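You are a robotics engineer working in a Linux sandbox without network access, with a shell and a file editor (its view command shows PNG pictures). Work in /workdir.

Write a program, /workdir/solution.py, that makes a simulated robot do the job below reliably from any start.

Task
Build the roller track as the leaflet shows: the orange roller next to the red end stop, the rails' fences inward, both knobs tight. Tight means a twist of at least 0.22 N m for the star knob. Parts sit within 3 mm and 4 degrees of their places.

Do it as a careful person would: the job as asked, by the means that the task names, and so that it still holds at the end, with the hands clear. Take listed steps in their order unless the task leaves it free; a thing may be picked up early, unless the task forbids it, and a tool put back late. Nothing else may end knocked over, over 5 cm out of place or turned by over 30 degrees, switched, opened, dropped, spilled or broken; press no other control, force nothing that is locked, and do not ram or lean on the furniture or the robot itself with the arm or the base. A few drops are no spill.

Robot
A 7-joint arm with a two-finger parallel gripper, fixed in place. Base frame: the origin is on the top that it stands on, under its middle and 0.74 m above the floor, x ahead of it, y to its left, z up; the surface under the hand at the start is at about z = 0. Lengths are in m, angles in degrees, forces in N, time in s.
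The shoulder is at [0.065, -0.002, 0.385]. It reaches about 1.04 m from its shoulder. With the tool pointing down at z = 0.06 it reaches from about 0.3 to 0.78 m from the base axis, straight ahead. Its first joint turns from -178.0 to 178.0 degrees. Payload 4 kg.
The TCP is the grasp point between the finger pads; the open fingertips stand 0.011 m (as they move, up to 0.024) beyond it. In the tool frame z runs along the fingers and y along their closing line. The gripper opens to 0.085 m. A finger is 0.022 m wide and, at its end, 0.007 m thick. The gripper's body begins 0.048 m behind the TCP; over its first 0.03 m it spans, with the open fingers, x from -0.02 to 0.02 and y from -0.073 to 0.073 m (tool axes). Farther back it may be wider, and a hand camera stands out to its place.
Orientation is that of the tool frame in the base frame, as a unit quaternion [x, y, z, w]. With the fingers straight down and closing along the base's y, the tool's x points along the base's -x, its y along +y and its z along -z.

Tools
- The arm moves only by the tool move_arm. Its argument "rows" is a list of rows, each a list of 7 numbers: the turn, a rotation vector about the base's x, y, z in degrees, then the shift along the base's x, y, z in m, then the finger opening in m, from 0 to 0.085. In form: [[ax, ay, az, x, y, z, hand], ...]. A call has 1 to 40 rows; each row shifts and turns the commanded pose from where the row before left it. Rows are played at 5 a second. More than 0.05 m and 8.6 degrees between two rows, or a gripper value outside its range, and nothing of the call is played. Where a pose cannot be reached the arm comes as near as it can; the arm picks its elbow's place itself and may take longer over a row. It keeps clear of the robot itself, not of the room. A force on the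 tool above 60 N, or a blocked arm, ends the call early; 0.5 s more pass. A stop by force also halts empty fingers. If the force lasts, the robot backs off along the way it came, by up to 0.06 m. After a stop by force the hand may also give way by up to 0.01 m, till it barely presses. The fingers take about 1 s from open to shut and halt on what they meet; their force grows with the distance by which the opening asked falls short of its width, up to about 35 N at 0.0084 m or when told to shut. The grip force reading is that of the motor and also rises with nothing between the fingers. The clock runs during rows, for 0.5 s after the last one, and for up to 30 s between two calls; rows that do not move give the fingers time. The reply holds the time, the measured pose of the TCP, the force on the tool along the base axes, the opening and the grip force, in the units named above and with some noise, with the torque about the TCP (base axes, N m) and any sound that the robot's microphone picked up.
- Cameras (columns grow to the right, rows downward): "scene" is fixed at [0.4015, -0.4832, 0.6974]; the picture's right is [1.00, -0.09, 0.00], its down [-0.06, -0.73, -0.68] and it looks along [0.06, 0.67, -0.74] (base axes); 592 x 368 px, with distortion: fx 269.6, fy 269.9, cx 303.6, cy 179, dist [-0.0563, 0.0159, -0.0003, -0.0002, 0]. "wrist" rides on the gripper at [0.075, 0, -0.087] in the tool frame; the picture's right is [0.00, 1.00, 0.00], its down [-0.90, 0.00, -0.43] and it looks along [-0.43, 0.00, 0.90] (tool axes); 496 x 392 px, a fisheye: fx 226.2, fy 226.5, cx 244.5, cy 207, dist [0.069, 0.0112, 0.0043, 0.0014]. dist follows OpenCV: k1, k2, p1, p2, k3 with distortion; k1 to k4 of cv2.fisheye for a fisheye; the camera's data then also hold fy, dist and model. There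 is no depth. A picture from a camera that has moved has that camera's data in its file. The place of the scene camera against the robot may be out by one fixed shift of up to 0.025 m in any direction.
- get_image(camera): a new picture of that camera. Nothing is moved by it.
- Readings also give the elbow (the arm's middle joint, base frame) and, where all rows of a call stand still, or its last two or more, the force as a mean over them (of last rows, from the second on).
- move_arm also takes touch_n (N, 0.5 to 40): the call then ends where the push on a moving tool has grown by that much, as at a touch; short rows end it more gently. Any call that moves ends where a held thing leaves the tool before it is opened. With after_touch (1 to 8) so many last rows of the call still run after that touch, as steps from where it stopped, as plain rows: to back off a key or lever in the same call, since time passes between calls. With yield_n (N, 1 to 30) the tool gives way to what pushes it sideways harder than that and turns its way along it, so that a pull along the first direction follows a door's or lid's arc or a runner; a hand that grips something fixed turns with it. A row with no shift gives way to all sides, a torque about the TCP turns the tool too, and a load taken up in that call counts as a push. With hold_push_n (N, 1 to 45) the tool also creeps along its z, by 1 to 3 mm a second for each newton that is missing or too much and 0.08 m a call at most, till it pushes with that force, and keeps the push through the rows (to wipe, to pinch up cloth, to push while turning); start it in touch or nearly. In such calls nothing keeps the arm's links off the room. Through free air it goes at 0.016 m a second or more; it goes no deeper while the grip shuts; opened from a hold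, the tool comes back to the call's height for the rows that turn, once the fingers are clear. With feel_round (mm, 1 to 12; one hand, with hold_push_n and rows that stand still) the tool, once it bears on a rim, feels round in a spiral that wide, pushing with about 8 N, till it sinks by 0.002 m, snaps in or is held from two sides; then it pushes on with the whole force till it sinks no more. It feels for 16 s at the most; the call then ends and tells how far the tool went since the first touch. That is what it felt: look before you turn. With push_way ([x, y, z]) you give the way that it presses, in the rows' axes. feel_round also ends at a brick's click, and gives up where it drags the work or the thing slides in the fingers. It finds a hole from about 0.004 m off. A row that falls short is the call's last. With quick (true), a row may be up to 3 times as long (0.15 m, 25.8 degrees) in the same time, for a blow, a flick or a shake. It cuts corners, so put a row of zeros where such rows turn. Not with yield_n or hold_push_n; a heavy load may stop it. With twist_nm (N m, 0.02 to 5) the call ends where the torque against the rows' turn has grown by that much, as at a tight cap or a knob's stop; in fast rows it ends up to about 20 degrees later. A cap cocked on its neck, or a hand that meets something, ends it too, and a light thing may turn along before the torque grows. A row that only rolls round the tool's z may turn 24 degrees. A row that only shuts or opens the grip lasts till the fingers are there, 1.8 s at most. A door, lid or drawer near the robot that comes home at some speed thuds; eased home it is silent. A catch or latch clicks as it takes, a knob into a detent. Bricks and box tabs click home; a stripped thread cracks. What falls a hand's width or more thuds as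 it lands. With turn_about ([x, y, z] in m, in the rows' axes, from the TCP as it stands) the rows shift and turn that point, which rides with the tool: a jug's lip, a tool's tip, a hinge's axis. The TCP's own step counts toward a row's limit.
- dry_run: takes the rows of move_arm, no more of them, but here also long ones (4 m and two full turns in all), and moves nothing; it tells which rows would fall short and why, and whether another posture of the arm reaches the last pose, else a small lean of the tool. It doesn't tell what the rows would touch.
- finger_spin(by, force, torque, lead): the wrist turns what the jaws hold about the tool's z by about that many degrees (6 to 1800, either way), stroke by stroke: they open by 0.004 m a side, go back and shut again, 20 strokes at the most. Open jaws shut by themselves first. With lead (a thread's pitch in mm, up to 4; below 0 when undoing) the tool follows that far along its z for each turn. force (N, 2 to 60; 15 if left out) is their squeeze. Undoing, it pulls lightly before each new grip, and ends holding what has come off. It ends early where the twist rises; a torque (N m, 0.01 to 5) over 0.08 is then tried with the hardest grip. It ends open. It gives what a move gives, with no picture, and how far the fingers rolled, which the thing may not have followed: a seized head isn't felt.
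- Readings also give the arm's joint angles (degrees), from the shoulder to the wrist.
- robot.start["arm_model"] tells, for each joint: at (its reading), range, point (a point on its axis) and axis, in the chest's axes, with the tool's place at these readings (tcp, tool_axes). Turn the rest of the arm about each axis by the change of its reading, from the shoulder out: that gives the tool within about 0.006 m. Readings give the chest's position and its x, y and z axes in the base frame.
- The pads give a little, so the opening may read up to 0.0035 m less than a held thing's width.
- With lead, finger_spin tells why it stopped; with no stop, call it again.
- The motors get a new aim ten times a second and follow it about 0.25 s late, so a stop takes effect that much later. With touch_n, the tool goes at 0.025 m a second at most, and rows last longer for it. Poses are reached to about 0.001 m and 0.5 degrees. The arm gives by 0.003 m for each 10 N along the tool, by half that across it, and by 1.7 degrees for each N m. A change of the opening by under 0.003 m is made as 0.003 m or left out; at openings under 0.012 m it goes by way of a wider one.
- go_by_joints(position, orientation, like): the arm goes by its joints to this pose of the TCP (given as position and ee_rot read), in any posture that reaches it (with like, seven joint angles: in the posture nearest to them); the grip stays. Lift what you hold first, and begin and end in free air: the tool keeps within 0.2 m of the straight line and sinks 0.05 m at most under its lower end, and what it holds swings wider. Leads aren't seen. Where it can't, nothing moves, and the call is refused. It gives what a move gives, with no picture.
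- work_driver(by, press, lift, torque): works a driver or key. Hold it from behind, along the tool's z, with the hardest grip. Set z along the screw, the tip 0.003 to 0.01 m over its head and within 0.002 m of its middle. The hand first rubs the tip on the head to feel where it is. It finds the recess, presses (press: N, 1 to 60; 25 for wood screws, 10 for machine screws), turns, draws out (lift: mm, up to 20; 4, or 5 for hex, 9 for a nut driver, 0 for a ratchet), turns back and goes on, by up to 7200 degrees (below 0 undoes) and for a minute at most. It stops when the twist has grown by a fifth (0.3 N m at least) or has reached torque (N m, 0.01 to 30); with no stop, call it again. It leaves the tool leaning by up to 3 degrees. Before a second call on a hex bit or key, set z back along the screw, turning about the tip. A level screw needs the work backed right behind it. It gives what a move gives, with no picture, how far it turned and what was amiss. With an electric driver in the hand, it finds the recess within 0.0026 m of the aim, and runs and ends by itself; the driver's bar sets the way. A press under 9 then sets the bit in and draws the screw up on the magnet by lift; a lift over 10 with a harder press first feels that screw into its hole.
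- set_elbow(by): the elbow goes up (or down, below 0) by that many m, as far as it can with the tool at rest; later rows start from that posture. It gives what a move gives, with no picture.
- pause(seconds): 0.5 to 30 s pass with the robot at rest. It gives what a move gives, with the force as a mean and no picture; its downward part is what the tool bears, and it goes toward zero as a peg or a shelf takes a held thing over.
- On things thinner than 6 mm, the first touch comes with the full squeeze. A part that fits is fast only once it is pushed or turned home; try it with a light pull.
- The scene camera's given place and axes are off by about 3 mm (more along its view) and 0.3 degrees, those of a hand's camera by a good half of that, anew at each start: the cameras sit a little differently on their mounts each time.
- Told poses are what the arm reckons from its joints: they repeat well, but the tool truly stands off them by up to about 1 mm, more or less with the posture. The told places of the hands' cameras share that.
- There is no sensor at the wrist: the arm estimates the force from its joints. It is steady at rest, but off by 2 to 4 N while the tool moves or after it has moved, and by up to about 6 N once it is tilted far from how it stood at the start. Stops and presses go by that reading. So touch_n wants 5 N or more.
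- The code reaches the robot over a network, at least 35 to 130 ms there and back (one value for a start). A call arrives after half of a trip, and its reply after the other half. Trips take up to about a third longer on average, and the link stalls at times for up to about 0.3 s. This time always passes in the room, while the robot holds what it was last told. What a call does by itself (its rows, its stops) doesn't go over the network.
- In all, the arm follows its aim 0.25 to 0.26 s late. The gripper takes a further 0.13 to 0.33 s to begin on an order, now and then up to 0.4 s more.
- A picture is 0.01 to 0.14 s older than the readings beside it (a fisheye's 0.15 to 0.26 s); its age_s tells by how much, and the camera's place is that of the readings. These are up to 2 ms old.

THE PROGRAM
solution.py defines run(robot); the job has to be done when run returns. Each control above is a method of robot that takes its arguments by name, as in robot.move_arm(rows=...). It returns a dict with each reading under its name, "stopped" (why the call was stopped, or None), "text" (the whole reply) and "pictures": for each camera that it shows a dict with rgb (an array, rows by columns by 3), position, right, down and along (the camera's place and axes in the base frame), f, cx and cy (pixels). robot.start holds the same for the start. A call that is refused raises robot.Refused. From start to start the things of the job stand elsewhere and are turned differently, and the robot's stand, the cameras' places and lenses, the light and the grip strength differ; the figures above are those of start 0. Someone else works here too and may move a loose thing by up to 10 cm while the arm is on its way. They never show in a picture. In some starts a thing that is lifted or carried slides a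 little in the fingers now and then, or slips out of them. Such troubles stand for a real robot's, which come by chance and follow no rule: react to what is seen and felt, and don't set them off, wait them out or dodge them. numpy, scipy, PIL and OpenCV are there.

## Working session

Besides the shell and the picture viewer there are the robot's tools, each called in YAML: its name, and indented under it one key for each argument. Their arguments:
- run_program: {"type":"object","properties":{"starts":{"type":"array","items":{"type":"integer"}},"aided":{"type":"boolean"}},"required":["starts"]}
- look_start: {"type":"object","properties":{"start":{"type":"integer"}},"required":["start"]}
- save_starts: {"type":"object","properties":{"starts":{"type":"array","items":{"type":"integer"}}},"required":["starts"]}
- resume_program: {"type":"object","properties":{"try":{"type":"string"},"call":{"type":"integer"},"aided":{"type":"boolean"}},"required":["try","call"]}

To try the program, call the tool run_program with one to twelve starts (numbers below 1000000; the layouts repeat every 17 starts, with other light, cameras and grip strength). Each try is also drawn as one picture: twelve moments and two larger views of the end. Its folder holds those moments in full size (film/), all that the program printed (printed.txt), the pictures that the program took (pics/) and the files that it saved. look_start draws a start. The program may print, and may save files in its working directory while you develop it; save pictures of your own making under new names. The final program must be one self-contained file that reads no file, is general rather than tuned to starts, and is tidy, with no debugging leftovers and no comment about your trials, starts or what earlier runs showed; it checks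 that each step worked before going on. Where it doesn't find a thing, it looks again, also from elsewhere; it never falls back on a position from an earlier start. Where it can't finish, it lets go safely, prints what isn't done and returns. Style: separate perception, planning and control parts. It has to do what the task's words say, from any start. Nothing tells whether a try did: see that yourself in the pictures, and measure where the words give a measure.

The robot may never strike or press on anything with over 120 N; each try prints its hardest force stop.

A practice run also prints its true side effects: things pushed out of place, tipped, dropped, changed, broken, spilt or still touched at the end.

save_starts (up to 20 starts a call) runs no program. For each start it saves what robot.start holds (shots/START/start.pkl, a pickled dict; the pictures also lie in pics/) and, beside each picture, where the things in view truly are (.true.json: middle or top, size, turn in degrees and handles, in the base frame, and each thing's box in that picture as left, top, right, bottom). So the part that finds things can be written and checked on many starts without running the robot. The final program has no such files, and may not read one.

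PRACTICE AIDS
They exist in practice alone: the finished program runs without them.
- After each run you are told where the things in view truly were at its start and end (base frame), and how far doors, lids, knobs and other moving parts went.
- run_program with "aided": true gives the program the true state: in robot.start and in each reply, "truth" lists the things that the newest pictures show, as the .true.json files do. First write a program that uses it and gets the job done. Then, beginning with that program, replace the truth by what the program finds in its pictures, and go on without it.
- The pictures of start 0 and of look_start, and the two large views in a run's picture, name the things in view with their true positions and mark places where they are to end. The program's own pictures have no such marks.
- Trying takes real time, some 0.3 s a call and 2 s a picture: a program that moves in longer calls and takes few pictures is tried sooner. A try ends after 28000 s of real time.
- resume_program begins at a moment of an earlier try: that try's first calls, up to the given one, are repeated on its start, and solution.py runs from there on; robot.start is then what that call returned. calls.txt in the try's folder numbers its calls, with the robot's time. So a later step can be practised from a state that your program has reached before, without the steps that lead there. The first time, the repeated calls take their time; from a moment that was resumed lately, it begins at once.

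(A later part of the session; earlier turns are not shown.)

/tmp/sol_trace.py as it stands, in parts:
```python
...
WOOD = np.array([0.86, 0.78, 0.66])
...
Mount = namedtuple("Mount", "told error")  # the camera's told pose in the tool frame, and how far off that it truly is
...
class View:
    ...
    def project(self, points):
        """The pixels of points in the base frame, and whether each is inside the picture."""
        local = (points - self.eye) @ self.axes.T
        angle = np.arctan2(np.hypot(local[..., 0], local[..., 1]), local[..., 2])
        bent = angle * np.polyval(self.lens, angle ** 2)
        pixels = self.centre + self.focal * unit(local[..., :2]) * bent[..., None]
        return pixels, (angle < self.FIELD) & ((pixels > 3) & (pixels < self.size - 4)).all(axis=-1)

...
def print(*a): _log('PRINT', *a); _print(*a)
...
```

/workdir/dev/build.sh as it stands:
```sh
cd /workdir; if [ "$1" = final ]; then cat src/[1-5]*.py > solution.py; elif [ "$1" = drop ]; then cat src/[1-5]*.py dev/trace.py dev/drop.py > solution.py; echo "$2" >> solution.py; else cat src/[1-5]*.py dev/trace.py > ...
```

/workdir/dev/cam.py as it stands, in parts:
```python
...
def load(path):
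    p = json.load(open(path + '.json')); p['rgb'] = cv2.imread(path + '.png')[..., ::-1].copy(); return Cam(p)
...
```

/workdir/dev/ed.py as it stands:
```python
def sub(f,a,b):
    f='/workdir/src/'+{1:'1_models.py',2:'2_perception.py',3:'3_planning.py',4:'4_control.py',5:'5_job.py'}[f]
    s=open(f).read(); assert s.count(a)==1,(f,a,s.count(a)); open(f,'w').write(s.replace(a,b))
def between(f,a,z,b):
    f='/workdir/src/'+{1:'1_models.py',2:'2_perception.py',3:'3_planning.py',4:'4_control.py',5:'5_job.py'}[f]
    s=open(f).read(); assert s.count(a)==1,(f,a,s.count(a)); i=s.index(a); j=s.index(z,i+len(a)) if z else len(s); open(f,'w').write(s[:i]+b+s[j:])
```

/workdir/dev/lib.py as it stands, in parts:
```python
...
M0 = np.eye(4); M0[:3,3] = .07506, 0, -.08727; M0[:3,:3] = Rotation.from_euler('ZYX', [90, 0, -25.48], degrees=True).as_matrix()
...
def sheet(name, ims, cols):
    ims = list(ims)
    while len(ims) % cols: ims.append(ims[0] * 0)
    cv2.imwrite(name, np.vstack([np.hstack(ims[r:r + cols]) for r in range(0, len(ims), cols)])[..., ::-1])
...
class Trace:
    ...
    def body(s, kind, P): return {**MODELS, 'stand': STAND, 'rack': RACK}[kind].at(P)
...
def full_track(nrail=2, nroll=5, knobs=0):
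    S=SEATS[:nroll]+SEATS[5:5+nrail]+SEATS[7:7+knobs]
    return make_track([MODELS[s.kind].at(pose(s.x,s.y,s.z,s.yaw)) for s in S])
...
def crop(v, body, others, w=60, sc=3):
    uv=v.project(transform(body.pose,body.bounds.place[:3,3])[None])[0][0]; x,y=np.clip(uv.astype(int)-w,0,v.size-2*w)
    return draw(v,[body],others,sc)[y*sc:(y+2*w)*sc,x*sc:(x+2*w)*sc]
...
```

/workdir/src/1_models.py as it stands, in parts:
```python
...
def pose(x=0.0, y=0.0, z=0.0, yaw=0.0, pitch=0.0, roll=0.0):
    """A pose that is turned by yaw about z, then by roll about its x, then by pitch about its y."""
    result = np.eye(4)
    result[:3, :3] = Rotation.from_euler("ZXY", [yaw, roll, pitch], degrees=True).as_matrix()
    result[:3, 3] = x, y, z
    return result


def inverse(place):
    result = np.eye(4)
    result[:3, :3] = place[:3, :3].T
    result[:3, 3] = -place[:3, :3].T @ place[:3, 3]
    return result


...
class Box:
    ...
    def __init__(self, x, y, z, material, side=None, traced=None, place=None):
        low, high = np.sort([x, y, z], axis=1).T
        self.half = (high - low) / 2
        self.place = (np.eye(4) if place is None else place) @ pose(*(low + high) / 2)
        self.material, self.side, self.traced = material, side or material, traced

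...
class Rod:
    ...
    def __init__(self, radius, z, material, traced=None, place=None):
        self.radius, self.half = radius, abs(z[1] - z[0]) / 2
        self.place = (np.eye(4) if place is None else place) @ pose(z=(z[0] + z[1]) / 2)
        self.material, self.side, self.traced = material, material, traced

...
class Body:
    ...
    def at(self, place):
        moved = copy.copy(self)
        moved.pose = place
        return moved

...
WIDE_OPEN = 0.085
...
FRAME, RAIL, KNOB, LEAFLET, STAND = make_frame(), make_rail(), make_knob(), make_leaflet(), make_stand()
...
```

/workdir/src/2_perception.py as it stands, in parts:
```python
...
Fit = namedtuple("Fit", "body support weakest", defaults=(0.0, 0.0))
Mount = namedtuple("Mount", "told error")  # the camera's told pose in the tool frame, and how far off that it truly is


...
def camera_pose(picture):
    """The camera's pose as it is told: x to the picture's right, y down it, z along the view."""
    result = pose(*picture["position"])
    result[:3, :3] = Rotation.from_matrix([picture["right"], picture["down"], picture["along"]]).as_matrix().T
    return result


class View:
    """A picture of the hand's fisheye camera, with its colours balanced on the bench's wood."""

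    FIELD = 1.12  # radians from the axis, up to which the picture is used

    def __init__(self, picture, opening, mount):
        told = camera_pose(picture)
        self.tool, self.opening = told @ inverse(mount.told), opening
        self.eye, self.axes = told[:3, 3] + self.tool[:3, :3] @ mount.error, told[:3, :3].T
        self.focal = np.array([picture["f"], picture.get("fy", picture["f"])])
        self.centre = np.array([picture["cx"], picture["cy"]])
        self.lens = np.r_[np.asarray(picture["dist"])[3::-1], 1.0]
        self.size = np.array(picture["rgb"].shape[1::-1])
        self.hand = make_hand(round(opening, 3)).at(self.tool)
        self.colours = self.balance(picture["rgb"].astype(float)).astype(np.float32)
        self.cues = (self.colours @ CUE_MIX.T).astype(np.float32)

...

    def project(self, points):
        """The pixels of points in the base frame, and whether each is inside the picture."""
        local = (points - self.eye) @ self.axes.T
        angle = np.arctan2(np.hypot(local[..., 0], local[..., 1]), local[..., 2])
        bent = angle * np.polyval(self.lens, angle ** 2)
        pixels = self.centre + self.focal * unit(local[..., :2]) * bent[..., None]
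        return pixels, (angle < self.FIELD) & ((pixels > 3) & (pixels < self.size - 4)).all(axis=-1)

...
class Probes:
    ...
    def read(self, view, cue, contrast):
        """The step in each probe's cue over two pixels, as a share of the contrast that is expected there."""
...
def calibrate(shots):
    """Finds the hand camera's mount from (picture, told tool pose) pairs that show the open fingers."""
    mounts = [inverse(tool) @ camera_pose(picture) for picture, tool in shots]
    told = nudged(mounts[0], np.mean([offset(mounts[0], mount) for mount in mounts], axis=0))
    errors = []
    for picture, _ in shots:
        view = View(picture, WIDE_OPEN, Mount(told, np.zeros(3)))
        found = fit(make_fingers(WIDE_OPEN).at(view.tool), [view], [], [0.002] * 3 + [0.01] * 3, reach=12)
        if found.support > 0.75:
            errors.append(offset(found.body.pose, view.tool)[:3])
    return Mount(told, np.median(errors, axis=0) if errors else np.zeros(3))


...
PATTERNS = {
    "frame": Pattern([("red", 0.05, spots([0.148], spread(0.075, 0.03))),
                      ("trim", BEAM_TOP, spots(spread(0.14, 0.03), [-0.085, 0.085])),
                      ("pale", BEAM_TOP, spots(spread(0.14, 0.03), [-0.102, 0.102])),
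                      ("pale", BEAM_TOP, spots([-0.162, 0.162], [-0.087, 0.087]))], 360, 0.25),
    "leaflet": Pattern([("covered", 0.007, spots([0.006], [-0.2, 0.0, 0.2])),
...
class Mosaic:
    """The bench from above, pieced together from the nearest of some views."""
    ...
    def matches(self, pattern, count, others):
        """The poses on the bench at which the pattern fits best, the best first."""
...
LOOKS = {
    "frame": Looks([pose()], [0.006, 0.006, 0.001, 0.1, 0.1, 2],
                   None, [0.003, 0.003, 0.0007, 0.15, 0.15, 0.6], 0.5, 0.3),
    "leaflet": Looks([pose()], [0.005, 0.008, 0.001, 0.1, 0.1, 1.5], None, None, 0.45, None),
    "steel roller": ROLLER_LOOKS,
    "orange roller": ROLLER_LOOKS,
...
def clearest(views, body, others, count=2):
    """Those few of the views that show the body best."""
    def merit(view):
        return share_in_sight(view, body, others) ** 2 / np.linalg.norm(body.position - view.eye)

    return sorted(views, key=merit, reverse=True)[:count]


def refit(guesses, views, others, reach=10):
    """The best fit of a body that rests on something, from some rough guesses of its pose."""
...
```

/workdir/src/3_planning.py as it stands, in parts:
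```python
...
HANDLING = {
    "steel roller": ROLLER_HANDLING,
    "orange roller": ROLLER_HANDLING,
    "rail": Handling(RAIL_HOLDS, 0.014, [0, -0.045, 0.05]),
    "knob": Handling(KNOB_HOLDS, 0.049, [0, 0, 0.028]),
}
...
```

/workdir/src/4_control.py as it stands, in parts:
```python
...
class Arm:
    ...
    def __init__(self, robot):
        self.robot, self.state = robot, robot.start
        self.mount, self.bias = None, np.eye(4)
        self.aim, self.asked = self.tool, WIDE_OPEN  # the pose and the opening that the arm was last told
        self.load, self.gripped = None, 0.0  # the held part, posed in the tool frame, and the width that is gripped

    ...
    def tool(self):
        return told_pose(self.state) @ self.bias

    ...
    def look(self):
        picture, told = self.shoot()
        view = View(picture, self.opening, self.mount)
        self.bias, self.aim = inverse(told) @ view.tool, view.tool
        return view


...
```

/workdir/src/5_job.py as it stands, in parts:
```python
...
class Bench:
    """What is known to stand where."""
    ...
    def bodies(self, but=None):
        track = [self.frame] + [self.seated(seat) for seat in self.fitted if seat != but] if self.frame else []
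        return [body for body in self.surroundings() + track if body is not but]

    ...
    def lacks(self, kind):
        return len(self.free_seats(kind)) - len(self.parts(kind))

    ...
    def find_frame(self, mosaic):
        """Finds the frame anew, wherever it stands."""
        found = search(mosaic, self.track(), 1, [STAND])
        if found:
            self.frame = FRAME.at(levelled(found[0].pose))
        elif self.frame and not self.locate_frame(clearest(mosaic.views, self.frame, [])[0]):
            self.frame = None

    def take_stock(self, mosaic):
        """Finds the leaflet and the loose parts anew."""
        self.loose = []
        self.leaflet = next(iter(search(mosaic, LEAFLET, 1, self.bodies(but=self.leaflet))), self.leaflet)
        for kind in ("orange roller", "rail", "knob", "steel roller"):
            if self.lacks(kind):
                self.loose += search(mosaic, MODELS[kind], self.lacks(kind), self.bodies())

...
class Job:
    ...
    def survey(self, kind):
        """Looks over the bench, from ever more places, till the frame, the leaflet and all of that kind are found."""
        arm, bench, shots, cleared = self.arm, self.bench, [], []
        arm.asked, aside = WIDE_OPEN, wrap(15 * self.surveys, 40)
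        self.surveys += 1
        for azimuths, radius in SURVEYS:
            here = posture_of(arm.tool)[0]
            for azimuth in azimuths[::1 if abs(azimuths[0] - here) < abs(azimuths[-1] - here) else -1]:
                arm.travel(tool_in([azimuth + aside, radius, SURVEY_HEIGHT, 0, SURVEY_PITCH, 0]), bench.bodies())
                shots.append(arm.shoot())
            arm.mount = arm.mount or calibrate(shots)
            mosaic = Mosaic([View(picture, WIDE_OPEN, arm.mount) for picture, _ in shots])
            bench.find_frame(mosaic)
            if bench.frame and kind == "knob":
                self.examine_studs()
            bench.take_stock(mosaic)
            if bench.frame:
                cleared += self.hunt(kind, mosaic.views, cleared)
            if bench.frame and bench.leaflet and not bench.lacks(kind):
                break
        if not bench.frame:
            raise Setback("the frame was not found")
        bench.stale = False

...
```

```bash
cd /workdir; sed -n '/^    "rail": Pattern/,/^    def level/p' src/2_perception.py; cat > dev/p3.py <<'E'
exec(open('/workdir/dev/lib.py').read())
def pic(run,n):
    f=f'/workdir/runs/{run}/pics/{n:03d}_wrist.png'; j=json.load(open(f[:-3]+'json')); j['rgb']=cv2.imread(f)[...,::-1].copy(); return j
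run='043_start293'
names=sorted(int(f.split('/')[-1].split('_')[0]) for f in glob.glob(f'/workdir/runs/{run}/pics/*_wrist.png'))
m=calibrate([(pic(run,n),camera_pose(pic(run,n))@inverse(M0)) for n in names[1:6]]); print(m.error*1000)
def views(ns):
    V=[]
    for n in ns: p=pic(run,n); v=View(p,WIDE_OPEN,m); v.rgb=p['rgb']; V.append(v)
    return V
K=[KNOB.at(pose(0.151,-0.095,0,-124)),KNOB.at(pose(0.283,-0.14,0,-111))]
O=[STAND,full_track(2,5).at(pose(0.33,0.3,0,-90))]
if __name__=='__main__':
  ims=[]
  for ns in (names[1:6],[242,245,248,251,255],[332,335,338,341,344]):
    V=views(ns); mo=Mosaic(V); ms=mo.matches(PATTERNS['knob'],10,O); print([np.round(p[:2,3]*1000).tolist() for p in ms])
    for k in K:
        cv=clearest(V,k,O); f=refit([k.at(pose(*k.position)@l) for l in LOOKS['knob'].lies],cv,O); print('  ',round(f.support,2),round(f.weakest,2),(f.body.position*1000).round(1))
        ims+=[crop(v,f.body,O,w=40,sc=3) for v in cv]
  sheet('/workdir/m1.png',ims,4); cv2.imwrite('/workdir/m2.png',np.hstack([V[2].rgb,V[3].rgb,(np.clip(V[3].colours,0,1)*255).astype(np.uint8)])[...,::-1])
E
time python3 dev/p3.py
```

```text
    "rail": Pattern([("yellow", 0.008, spots([-0.125, 0.0, 0.125], [0.0])),
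                     ("yellow", 0.008, spots(spread(0.135, 0.03), [-0.012, 0.012])),
                     ("dull", 0.008, spots([-0.155, 0.155], [-0.01, 0.01]))], 180, 0.6),
    "knob": Pattern([("slate", KNOB_TOP, ring(0.006, 3)), ("not slate", KNOB_TOP, ring(0.026, 12)),
                     ("slate", KNOB_TOP, ring(0.012, 8)), ("not slate", KNOB_TOP, ring(0.034, 12))], 1, 0.35),
}


class Mosaic:
    """The bench from above, pieced together from the nearest of some views."""

    CELL = 0.0025

    def __init__(self, views):
        self.views, self.levels = views, {}
        eyes = np.array([view.eye for view in views])
        margin = 1.2 * eyes[:, 2].max()
        self.corner = eyes[:, :2].min(axis=0) - margin
        self.shape = np.ceil((eyes[:, :2].max(axis=0) + margin - self.corner) / self.CELL).astype(int)
        self.tones = [tones(view) for view in views]
        self.hidden = [self.hidden_pixels(view) for view in views]

    @staticmethod
    def hidden_pixels(view):
        width, height = view.size
        pixels = np.stack(np.meshgrid(np.arange(1.5, width, 4), np.arange(1.5, height, 4)), axis=-1)
        depth = cast([view.hand, STAND], view.eye, view.rays(pixels.reshape(-1, 2)))[0]
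        coarse = cv2.dilate(np.isfinite(depth).reshape(pixels.shape[:2]).astype(np.uint8), np.ones((3, 3)))
        return cv2.resize(coarse, (int(width), int(height)), interpolation=cv2.INTER_NEAREST)

    def level(self, height):
[-1.68  1.47  1.44]
[[405.0, 175.0], [280.0, 535.0], [280.0, 590.0], [355.0, 535.0], [805.0, 270.0], [970.0, -85.0], [880.0, 395.0], [830.0, 190.0], [760.0, 590.0], [350.0, 595.0]]
   0.93 0.92 [151.4 -96.3   0. ]
   0.97 0.97 [ 283.9 -140.4   -0.1]
[[786.0, 116.0], [801.0, 221.0], [786.0, 76.0], [541.0, 131.0], [766.0, 581.0], [651.0, 151.0], [781.0, 31.0], [786.0, 151.0], [811.0, -259.0], [786.0, -119.0]]
   0.88 0.87 [151.2 -96.1  -0. ]
   0.98 0.97 [ 283.8 -140.6    0.1]
[[-76.0, 857.0], [909.0, 572.0], [294.0, 722.0]]
   0.0 0.0 [151. -95.   0.]
   0.93 0.9 [ 283.8 -140.4    0.1]
real	0m4.016s
user	0m4.124s
sys	0m0.258s
```

View /workdir/m1.png

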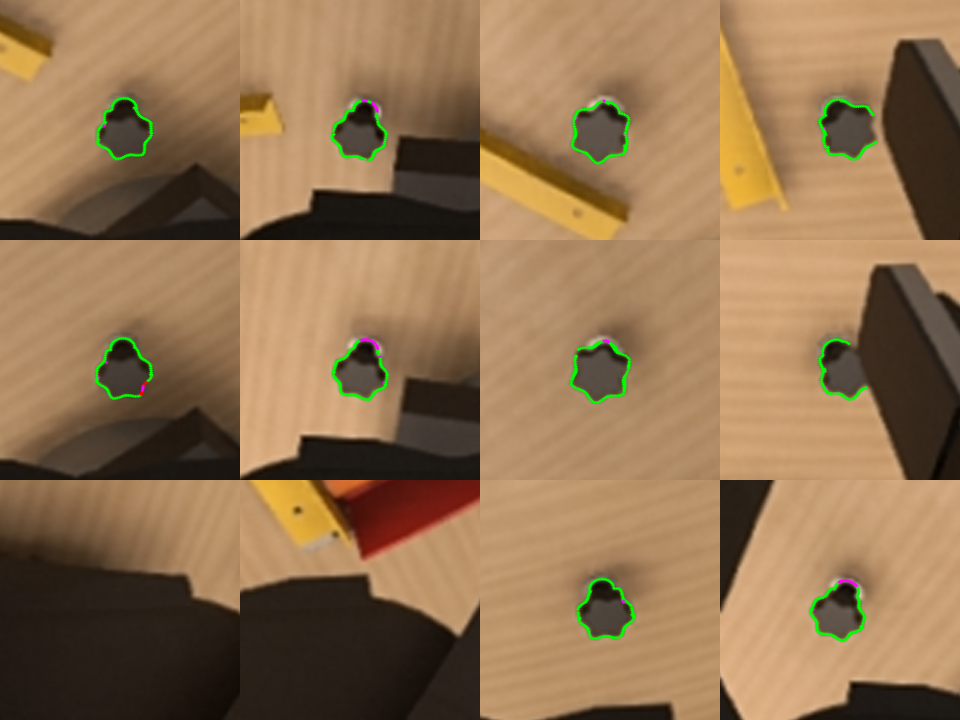

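View /workdir/m2.png

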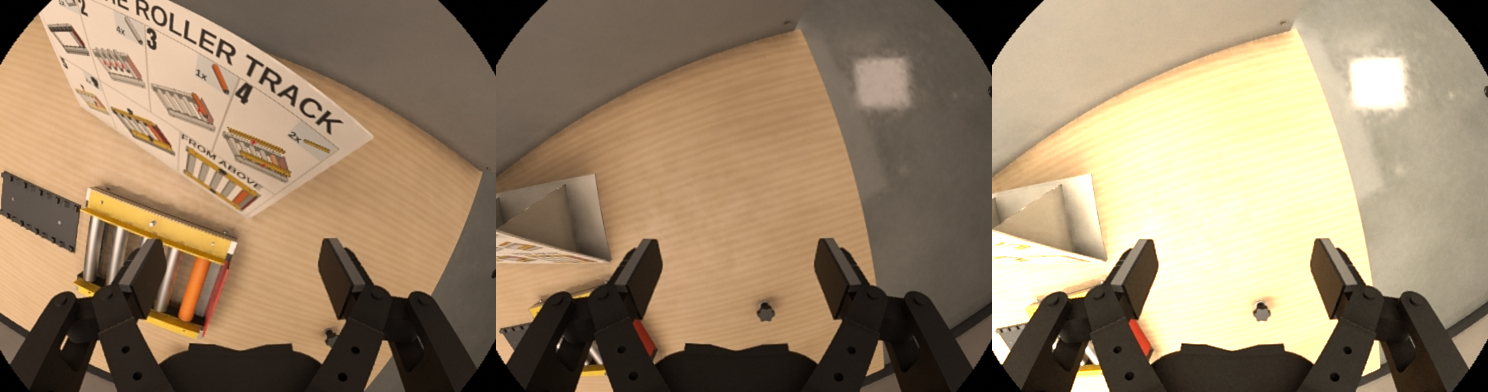

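```bash
cd /workdir; cat > dev/p4.py <<'E'
import glob,cv2,numpy as np,os
from multiprocessing import Pool
cv2.setNumThreads(1)
def one(run):
    fs=sorted(glob.glob(run+'/pics/*_wrist.png'),key=lambda f:int(f.split('/')[-1].split('_')[0]))
    if len(fs)<30: return None
    P=[cv2.imread(f)[::3,::3,::-1].reshape(-1,3).astype(float) for f in fs[:60]]
    pool=np.vstack(P[1:6]); lit=pool[pool[:,1]>90]; ratio=lit[:,2]/(lit[:,0]+1)
    qs=np.percentile(ratio,[5,10,15,20,30,50]); w=qs[3]; d=[];n=[]
    for p in P:
        r=p[:,2]/(p[:,0]+1)
        a=p[(r<0.9)&(r>0.58)&(p[:,1]>90)&(p[:,0]>=p[:,1])]; b=p[(r<1.17*w)&(r>0.75*w)&(p[:,1]>90)]
        n.append(len(b)); d.append(np.abs(np.median(a,0)/np.median(b,0)-1).max() if len(a)>200 and len(b)>200 else 9)
    b=pool[(np.abs(pool[:,2]/(pool[:,0]+1)/w-1)<.05)&(pool[:,1]>90)]
    return w,run.split('/')[-1],qs.round(2),np.median(b,0),np.round(np.percentile(d,[50,90,100]),3),min(n)
runs={r.split('_start')[1]:r for r in sorted(glob.glob('/workdir/runs/0*'))}
with Pool(4) as p: R=sorted(filter(None,p.map(one,runs.values())),key=lambda r:r[0])
print(len(R))
for r in R[:12]+R[12:-8:10]+R[-8:]: print(*r[1:])
E
nproc; time python3 dev/p4.py
```

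```text
2
147
043_start293 [0.53 0.54 0.55 0.56 0.57 0.6 ] [189. 149. 107.] [0.188 0.378 0.44 ] 4017
039_start46 [0.6  0.62 0.63 0.64 0.65 0.68] [196. 167. 127.] [0.034 0.085 0.284] 3929
037_start280 [0.61 0.64 0.65 0.66 0.68 0.72] [194. 165. 130.] [0.015 0.055 0.199] 4264
017_start214 [0.62 0.64 0.66 0.67 0.68 0.71] [196. 164. 132.] [0.02  0.055 0.088] 4369
025_start6 [0.63 0.65 0.66 0.67 0.69 0.73] [181. 157. 122.] [0.027 0.067 0.117] 6800
043_start290 [0.63 0.66 0.67 0.68 0.69 0.72] [180. 156. 123.] [0.017 0.076 0.151] 2424
034_start272 [0.62 0.66 0.67 0.68 0.69 0.72] [223. 191. 154.] [0.02  0.063 0.298] 5738
023_start254 [0.63 0.66 0.67 0.68 0.69 0.72] [183. 161. 126.] [0.013 0.053 0.081] 4737
026_start259 [0.64 0.66 0.67 0.68 0.69 0.73] [208. 177. 143.] [0.02  0.044 0.081] 4863
037_start292 [0.63 0.66 0.67 0.68 0.69 0.72] [195. 166. 135.] [0.015 0.04  0.064] 5317
037_start288 [0.63 0.66 0.67 0.68 0.69 0.72] [192. 163. 133.] [0.016 0.034 0.078] 5281
028_start257 [0.63 0.66 0.67 0.68 0.69 0.72] [187. 162. 130.] [0.019 0.045 0.076] 5451
041_start234 [0.63 0.66 0.67 0.68 0.69 0.72] [207. 182. 144.] [0.017 0.057 0.148] 4186
017_start209 [0.65 0.68 0.69 0.7  0.71 0.74] [199. 174. 142.] [0.019 0.153 0.235] 2512
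023_start250 [0.66 0.69 0.7  0.71 0.72 0.77] [215. 188. 154.] [0.011 0.043 0.05 ] 4584
041_start228 [0.67 0.7  0.71 0.72 0.73 0.75] [180. 165. 131.] [0.007 0.015 0.034] 4873
041_start231 [0.67 0.7  0.71 0.72 0.74 0.78] [179. 159. 130.] [0.009 0.022 0.04 ] 4811
025_start15 [0.69 0.71 0.72 0.73 0.74 0.77] [179. 160. 134.] [0.008 0.016 0.023] 3785
037_start284 [0.69 0.72 0.73 0.74 0.75 0.79] [163. 147. 122.] [0.    0.008 0.009] 3567
015_start109 [0.69 0.73 0.74 0.75 0.76 0.8 ] [211. 196. 160.] [0.005 0.006 0.014] 5392
015_start105 [0.7  0.73 0.74 0.75 0.76 0.79] [191. 175. 146.] [0.005 0.007 0.011] 5213
026_start262 [0.71 0.74 0.75 0.76 0.77 0.8 ] [182. 162. 139.] [0.    0.006 0.007] 4252
023_start251 [0.72 0.74 0.76 0.77 0.78 0.82] [195. 179. 151.] [0.    0.001 0.008] 4024
029_start31 [0.71 0.75 0.77 0.78 0.79 0.83] [206. 193. 163.] [0.001 0.006 0.016] 5045
017_start212 [0.72 0.76 0.78 0.78 0.8  0.88] [186. 174. 149.] [0.    0.006 0.007] 4945
043_start295 [0.73 0.78 0.79 0.8  0.81 0.84] [214. 198. 173.] [0.005 0.01  0.02 ] 5777
021_start3 [0.75 0.78 0.8  0.81 0.82 0.85] [178. 162. 146.] [0.    0.007 0.007] 5459
034_start276 [0.76 0.79 0.8  0.81 0.83 0.91] [191. 180. 156.] [0.006 0.015 0.061] 5260
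022_start16 [0.75 0.79 0.8  0.81 0.83 0.88] [215. 202. 175.] [0.005 0.011 0.026] 5634
026_start261 [0.73 0.8  0.81 0.81 0.82 0.85] [217. 201. 180.] [0.005 0.015 0.027] 5916
023_start243 [0.75 0.79 0.8  0.81 0.83 0.87] [195. 183. 161.] [0.006 0.018 0.027] 3344
023_start247 [0.77 0.8  0.81 0.82 0.83 0.87] [198. 188. 164.] [0.005 0.01  0.021] 5526
026_start264 [0.82 0.85 0.86 0.87 0.89 0.92] [187. 185. 166.] [0.044 0.086 0.156] 5557
real	0m24.035s
user	0m44.547s
sys	0m1.593s
```

```bash
cd /workdir; python3 - <<'E'
exec(open('/workdir/dev/ed.py').read())
sub(2,'''Mount = namedtuple("Mount", "told error")  # the camera's told pose in the tool frame, and how far off that it truly is
''','''
# The hand camera's told pose in the tool frame, how far off that it truly is, and the tint in which it shows wood.
Calibration = namedtuple("Calibration", "told error tint")
''')
sub(2,'''class View:
''','''def lit_pixels(rgb):
    """A sample of a picture's well-lit pixels, and the tint of each: its blue as a share of its red."""
    pixels = rgb[::3, ::3].reshape(-1, 3).astype(float)
    pixels = pixels[pixels[:, 1] > 90]
    return pixels, pixels[:, 2] / (pixels[:, 0] + 1)


def balanced(rgb, wood_tint):
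    """The picture, scaled so that the wood in it has its known colour."""
    pixels, tints = lit_pixels(rgb)
    woody = pixels[(tints > 0.75 * wood_tint) & (tints < 1.17 * wood_tint)]
    return rgb * (WOOD / np.median(woody, axis=0) if len(woody) > 200 else 1 / 255)


class View:
''')
sub(2,'''    def __init__(self, picture, opening, mount):
        told = camera_pose(picture)
        self.tool, self.opening = told @ inverse(mount.told), opening
        self.eye, self.axes = told[:3, 3] + self.tool[:3, :3] @ mount.error, told[:3, :3].T
''','''    def __init__(self, picture, opening, calibration):
        told = camera_pose(picture)
        self.tool, self.opening = told @ inverse(calibration.told), opening
        self.eye, self.axes = told[:3, 3] + self.tool[:3, :3] @ calibration.error, told[:3, :3].T
''')
sub(2,'''self.balance(picture["rgb"].astype(float)).astype(np.float32)''','''balanced(picture["rgb"], calibration.tint).astype(np.float32)''')
between(2,'''    @staticmethod
    def balance(rgb):''','''    def project(self''','')
sub(2,'''    """Finds the hand camera's mount from (picture, told tool pose) pairs that show the open fingers."""
''','''    """Calibrates the hand camera from (picture, told tool pose) pairs that show the open fingers over the bench.

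    Wood is the warmest of the things that fill much of such pictures.
    """
    tint = np.percentile(np.concatenate([lit_pixels(picture["rgb"])[1] for picture, _ in shots]), 20)
''')
sub(2,'''Mount(told, np.zeros(3)))''','''Calibration(told, np.zeros(3), tint))''')
sub(2,'''    return Mount(told, np.median(errors, axis=0) if errors else np.zeros(3))''','''    return Calibration(told, np.median(errors, axis=0) if errors else np.zeros(3), tint)''')
sub(4,'''self.mount, self.bias = None''','''self.calibration, self.bias = None''')
sub(4,'''self.opening, self.mount)''','''self.opening, self.calibration)''')
sub(5,'''arm.mount = arm.mount or calibrate(shots)''','''arm.calibration = arm.calibration or calibrate(shots)''')
sub(5,'''WIDE_OPEN, arm.mount)''','''WIDE_OPEN, arm.calibration)''')
E
grep -n -i "mount" src/*.py
cat > dev/p5.py <<'E'
import sys,glob,json,os
os.environ['OMP_NUM_THREADS']=os.environ['OPENBLAS_NUM_THREADS']='1'
for _f in sorted(glob.glob(sys.argv[1]+'/[1-5]*.py')): exec(compile(open(_f).read(), _f, 'exec'))
cv2.setNumThreads(1)
M0 = np.eye(4); M0[:3,3] = .07506, 0, -.08727; M0[:3,:3] = Rotation.from_euler('ZYX', [90, 0, -25.48], degrees=True).as_matrix()
def pic(f):
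    j=json.load(open(f[:-3]+'json')); j['rgb']=cv2.imread(f)[...,::-1].copy(); return j
for run in sys.argv[2:]:
    fs=sorted(glob.glob(f'/workdir/runs/{run}/pics/*_wrist.png'),key=lambda f:int(f.split('/')[-1].split('_')[0]))
    P=[pic(f) for f in fs[1:6]]; m=calibrate([(p,camera_pose(p)@inverse(M0)) for p in P]); V=[View(p,WIDE_OPEN,m) for p in P]
    mo=Mosaic(V); b=Bench(); b.find_frame(mo); b.take_stock(mo)
    sup=[refit([x],clearest(V,x,b.bodies(but=x)),b.bodies(but=x)).support for x in b.loose]
    print(run,(m.error*1000).round(1),'frame',b.frame is not None,'leaflet',b.leaflet is not None,'lacks',{k:b.lacks(k) for k in HANDLING if b.lacks(k)},np.round(sup,2),flush=True)
E
R="043_start293 039_start46 037_start280 017_start214 043_start290 034_start272 023_start254 026_start259 037_start288 041_start234 041_start231 026_start264 023_start247 034_start276"
(python3 dev/p5.py old/src_041 $R > /tmp/old.txt 2>&1 &  python3 dev/p5.py src $R > /tmp/new.txt 2>&1; wait); paste -d'\n' /tmp/old.txt /tmp/new.txt
```

```text
src/2_perception.py:220:    mounts = [inverse(tool) @ camera_pose(picture) for picture, tool in shots]
src/2_perception.py:221:    told = nudged(mounts[0], np.mean([offset(mounts[0], mount) for mount in mounts], axis=0))
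043_start293 [-1.7  1.5  1.4] frame True leaflet True lacks {'knob': 2} [0.75 0.96 0.95 0.79 0.77 0.77 0.75]
043_start293 [-1.7  1.5  1.4] frame True leaflet True lacks {} [0.72 0.92 0.95 0.97 0.84 0.8  0.78 0.76 0.75]
039_start46 [ 1.8 -1.5 -1.2] frame True leaflet True lacks {} [0.68 0.94 0.95 0.97 0.94 0.7  0.68 0.67 0.64]
039_start46 [ 1.8 -1.5 -1.2] frame True leaflet True lacks {} [0.69 0.95 0.94 0.94 0.97 0.69 0.68 0.67 0.64]
037_start280 [ 0.2  1.  -1.8] frame True leaflet True lacks {} [0.7  0.88 0.94 0.97 0.97 0.65 0.62 0.6  0.62]
037_start280 [ 0.2  1.  -1.8] frame True leaflet True lacks {} [0.69 0.94 0.89 0.97 0.97 0.65 0.63 0.6  0.62]
017_start214 [-0.   0.6 -4.9] frame True leaflet True lacks {} [0.73 0.92 0.94 0.99 0.9  0.71 0.69 0.65 0.63]
017_start214 [-0.   0.6 -4.9] frame True leaflet True lacks {} [0.73 0.92 0.94 0.9  0.99 0.71 0.7  0.65 0.63]
043_start290 [-2.5  2.3  1.3] frame True leaflet True lacks {} [0.67 0.92 0.9  0.9  0.84 0.64 0.61 0.6  0.58]
043_start290 [-2.5  2.3  1.3] frame True leaflet True lacks {} [0.65 0.92 0.91 0.9  0.84 0.64 0.61 0.6  0.57]
034_start272 [ 1.3  0.6 -0.8] frame True leaflet True lacks {} [0.63 0.88 0.85 0.9  0.71 0.61 0.57 0.54 0.55]
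034_start272 [ 1.3  0.6 -0.8] frame True leaflet True lacks {} [0.63 0.88 0.86 0.89 0.71 0.61 0.57 0.54 0.54]
023_start254 [ 1.6  0.1 -1.7] frame True leaflet True lacks {} [0.83 0.97 0.91 0.98 0.98 0.82 0.81 0.77 0.78]
023_start254 [ 1.6  0.1 -1.7] frame True leaflet True lacks {} [0.82 0.97 0.89 0.98 0.98 0.82 0.81 0.77 0.79]
026_start259 [ 0.5  2.  -2.4] frame True leaflet True lacks {} [0.75 0.97 0.95 0.96 0.95 0.8  0.75 0.73 0.72]
026_start259 [ 0.5  2.  -2.4] frame True leaflet True lacks {} [0.75 0.96 0.95 0.96 0.94 0.8  0.74 0.73 0.72]
037_start288 [ 1.   0.4 -1.6] frame True leaflet True lacks {} [0.8  0.96 0.89 0.98 0.98 0.78 0.76 0.74 0.73]
037_start288 [ 1.   0.4 -1.6] frame True leaflet True lacks {} [0.79 0.95 0.88 0.98 0.98 0.78 0.77 0.74 0.73]
041_start234 [ 0.2  2.4 -0.5] frame True leaflet True lacks {} [0.79 0.96 0.95 0.98 0.96 0.78 0.75 0.75 0.71]
041_start234 [ 0.2  2.4 -0.5] frame True leaflet True lacks {} [0.8  0.96 0.94 0.98 0.96 0.78 0.75 0.75 0.71]
041_start231 [-0.6  0.1  0.6] frame True leaflet True lacks {} [0.77 0.95 0.9  0.93 0.9  0.68 0.67 0.66 0.65]
041_start231 [-0.6  0.1  0.6] frame True leaflet True lacks {} [0.77 0.95 0.9  0.93 0.9  0.67 0.67 0.67 0.65]
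026_start264 [ 1.1  1.9 -2.9] frame True leaflet True lacks {} [0.89 0.93 0.98 0.98 0.95 0.77 0.79 0.76 0.75]
026_start264 [ 1.1  1.9 -2.9] frame True leaflet True lacks {} [0.89 0.93 0.98 0.98 0.95 0.77 0.78 0.76 0.75]
023_start247 [ 0.8 -0.3 -1.7] frame True leaflet True lacks {} [0.91 0.95 0.98 0.96 1.   0.81 0.81 0.79 0.79]
023_start247 [ 0.8 -0.3 -1.7] frame True leaflet True lacks {} [0.91 0.96 0.98 0.96 1.   0.81 0.81 0.79 0.79]
034_start276 [ 2.5 -0.6 -1.8] frame True leaflet True lacks {} [0.83 0.95 0.96 0.93 0.89 0.78 0.72 0.71 0.71]
034_start276 [ 2.5 -0.6 -1.8] frame True leaflet True lacks {} [0.84 0.95 0.96 0.93 0.89 0.79 0.72 0.71 0.71]
```

```bash
cd /workdir; sh dev/build.sh final; awk 'length>120' solution.py | wc -l; mkdir -p old/src_044 && cp src/*.py old/src_044/ && cp solution.py old/final_044.py; diff old/final_041.py solution.py | grep -c '^[<>]'; grep -n -B2 -A22 "^Fit = " solution.py | head -12; python3 -c "import solution"; md5sum solution.py
```

```text
2007 solution.py
0
51
471-MATERIAL_LEVELS = np.array([colour for colour, _ in MATERIALS.values()]) @ CUE_MIX.T
472-
473:Fit = namedtuple("Fit", "body support weakest", defaults=(0.0, 0.0))
474-
475-# The hand camera's told pose in the tool frame, how far off that it truly is, and the tint in which it shows wood.
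476-Calibration = namedtuple("Calibration", "told error tint")
477-
478-
479-def cast(bodies, eye, rays):
480-    """The depth and the material that each ray meets first; wood where it meets no body."""
481-    depth, material = np.full(len(rays), np.inf), np.full(len(rays), RANK["wood"])
482-    for body in bodies:
0a129c4096df0dba76e68a821edd071f  solution.py
```

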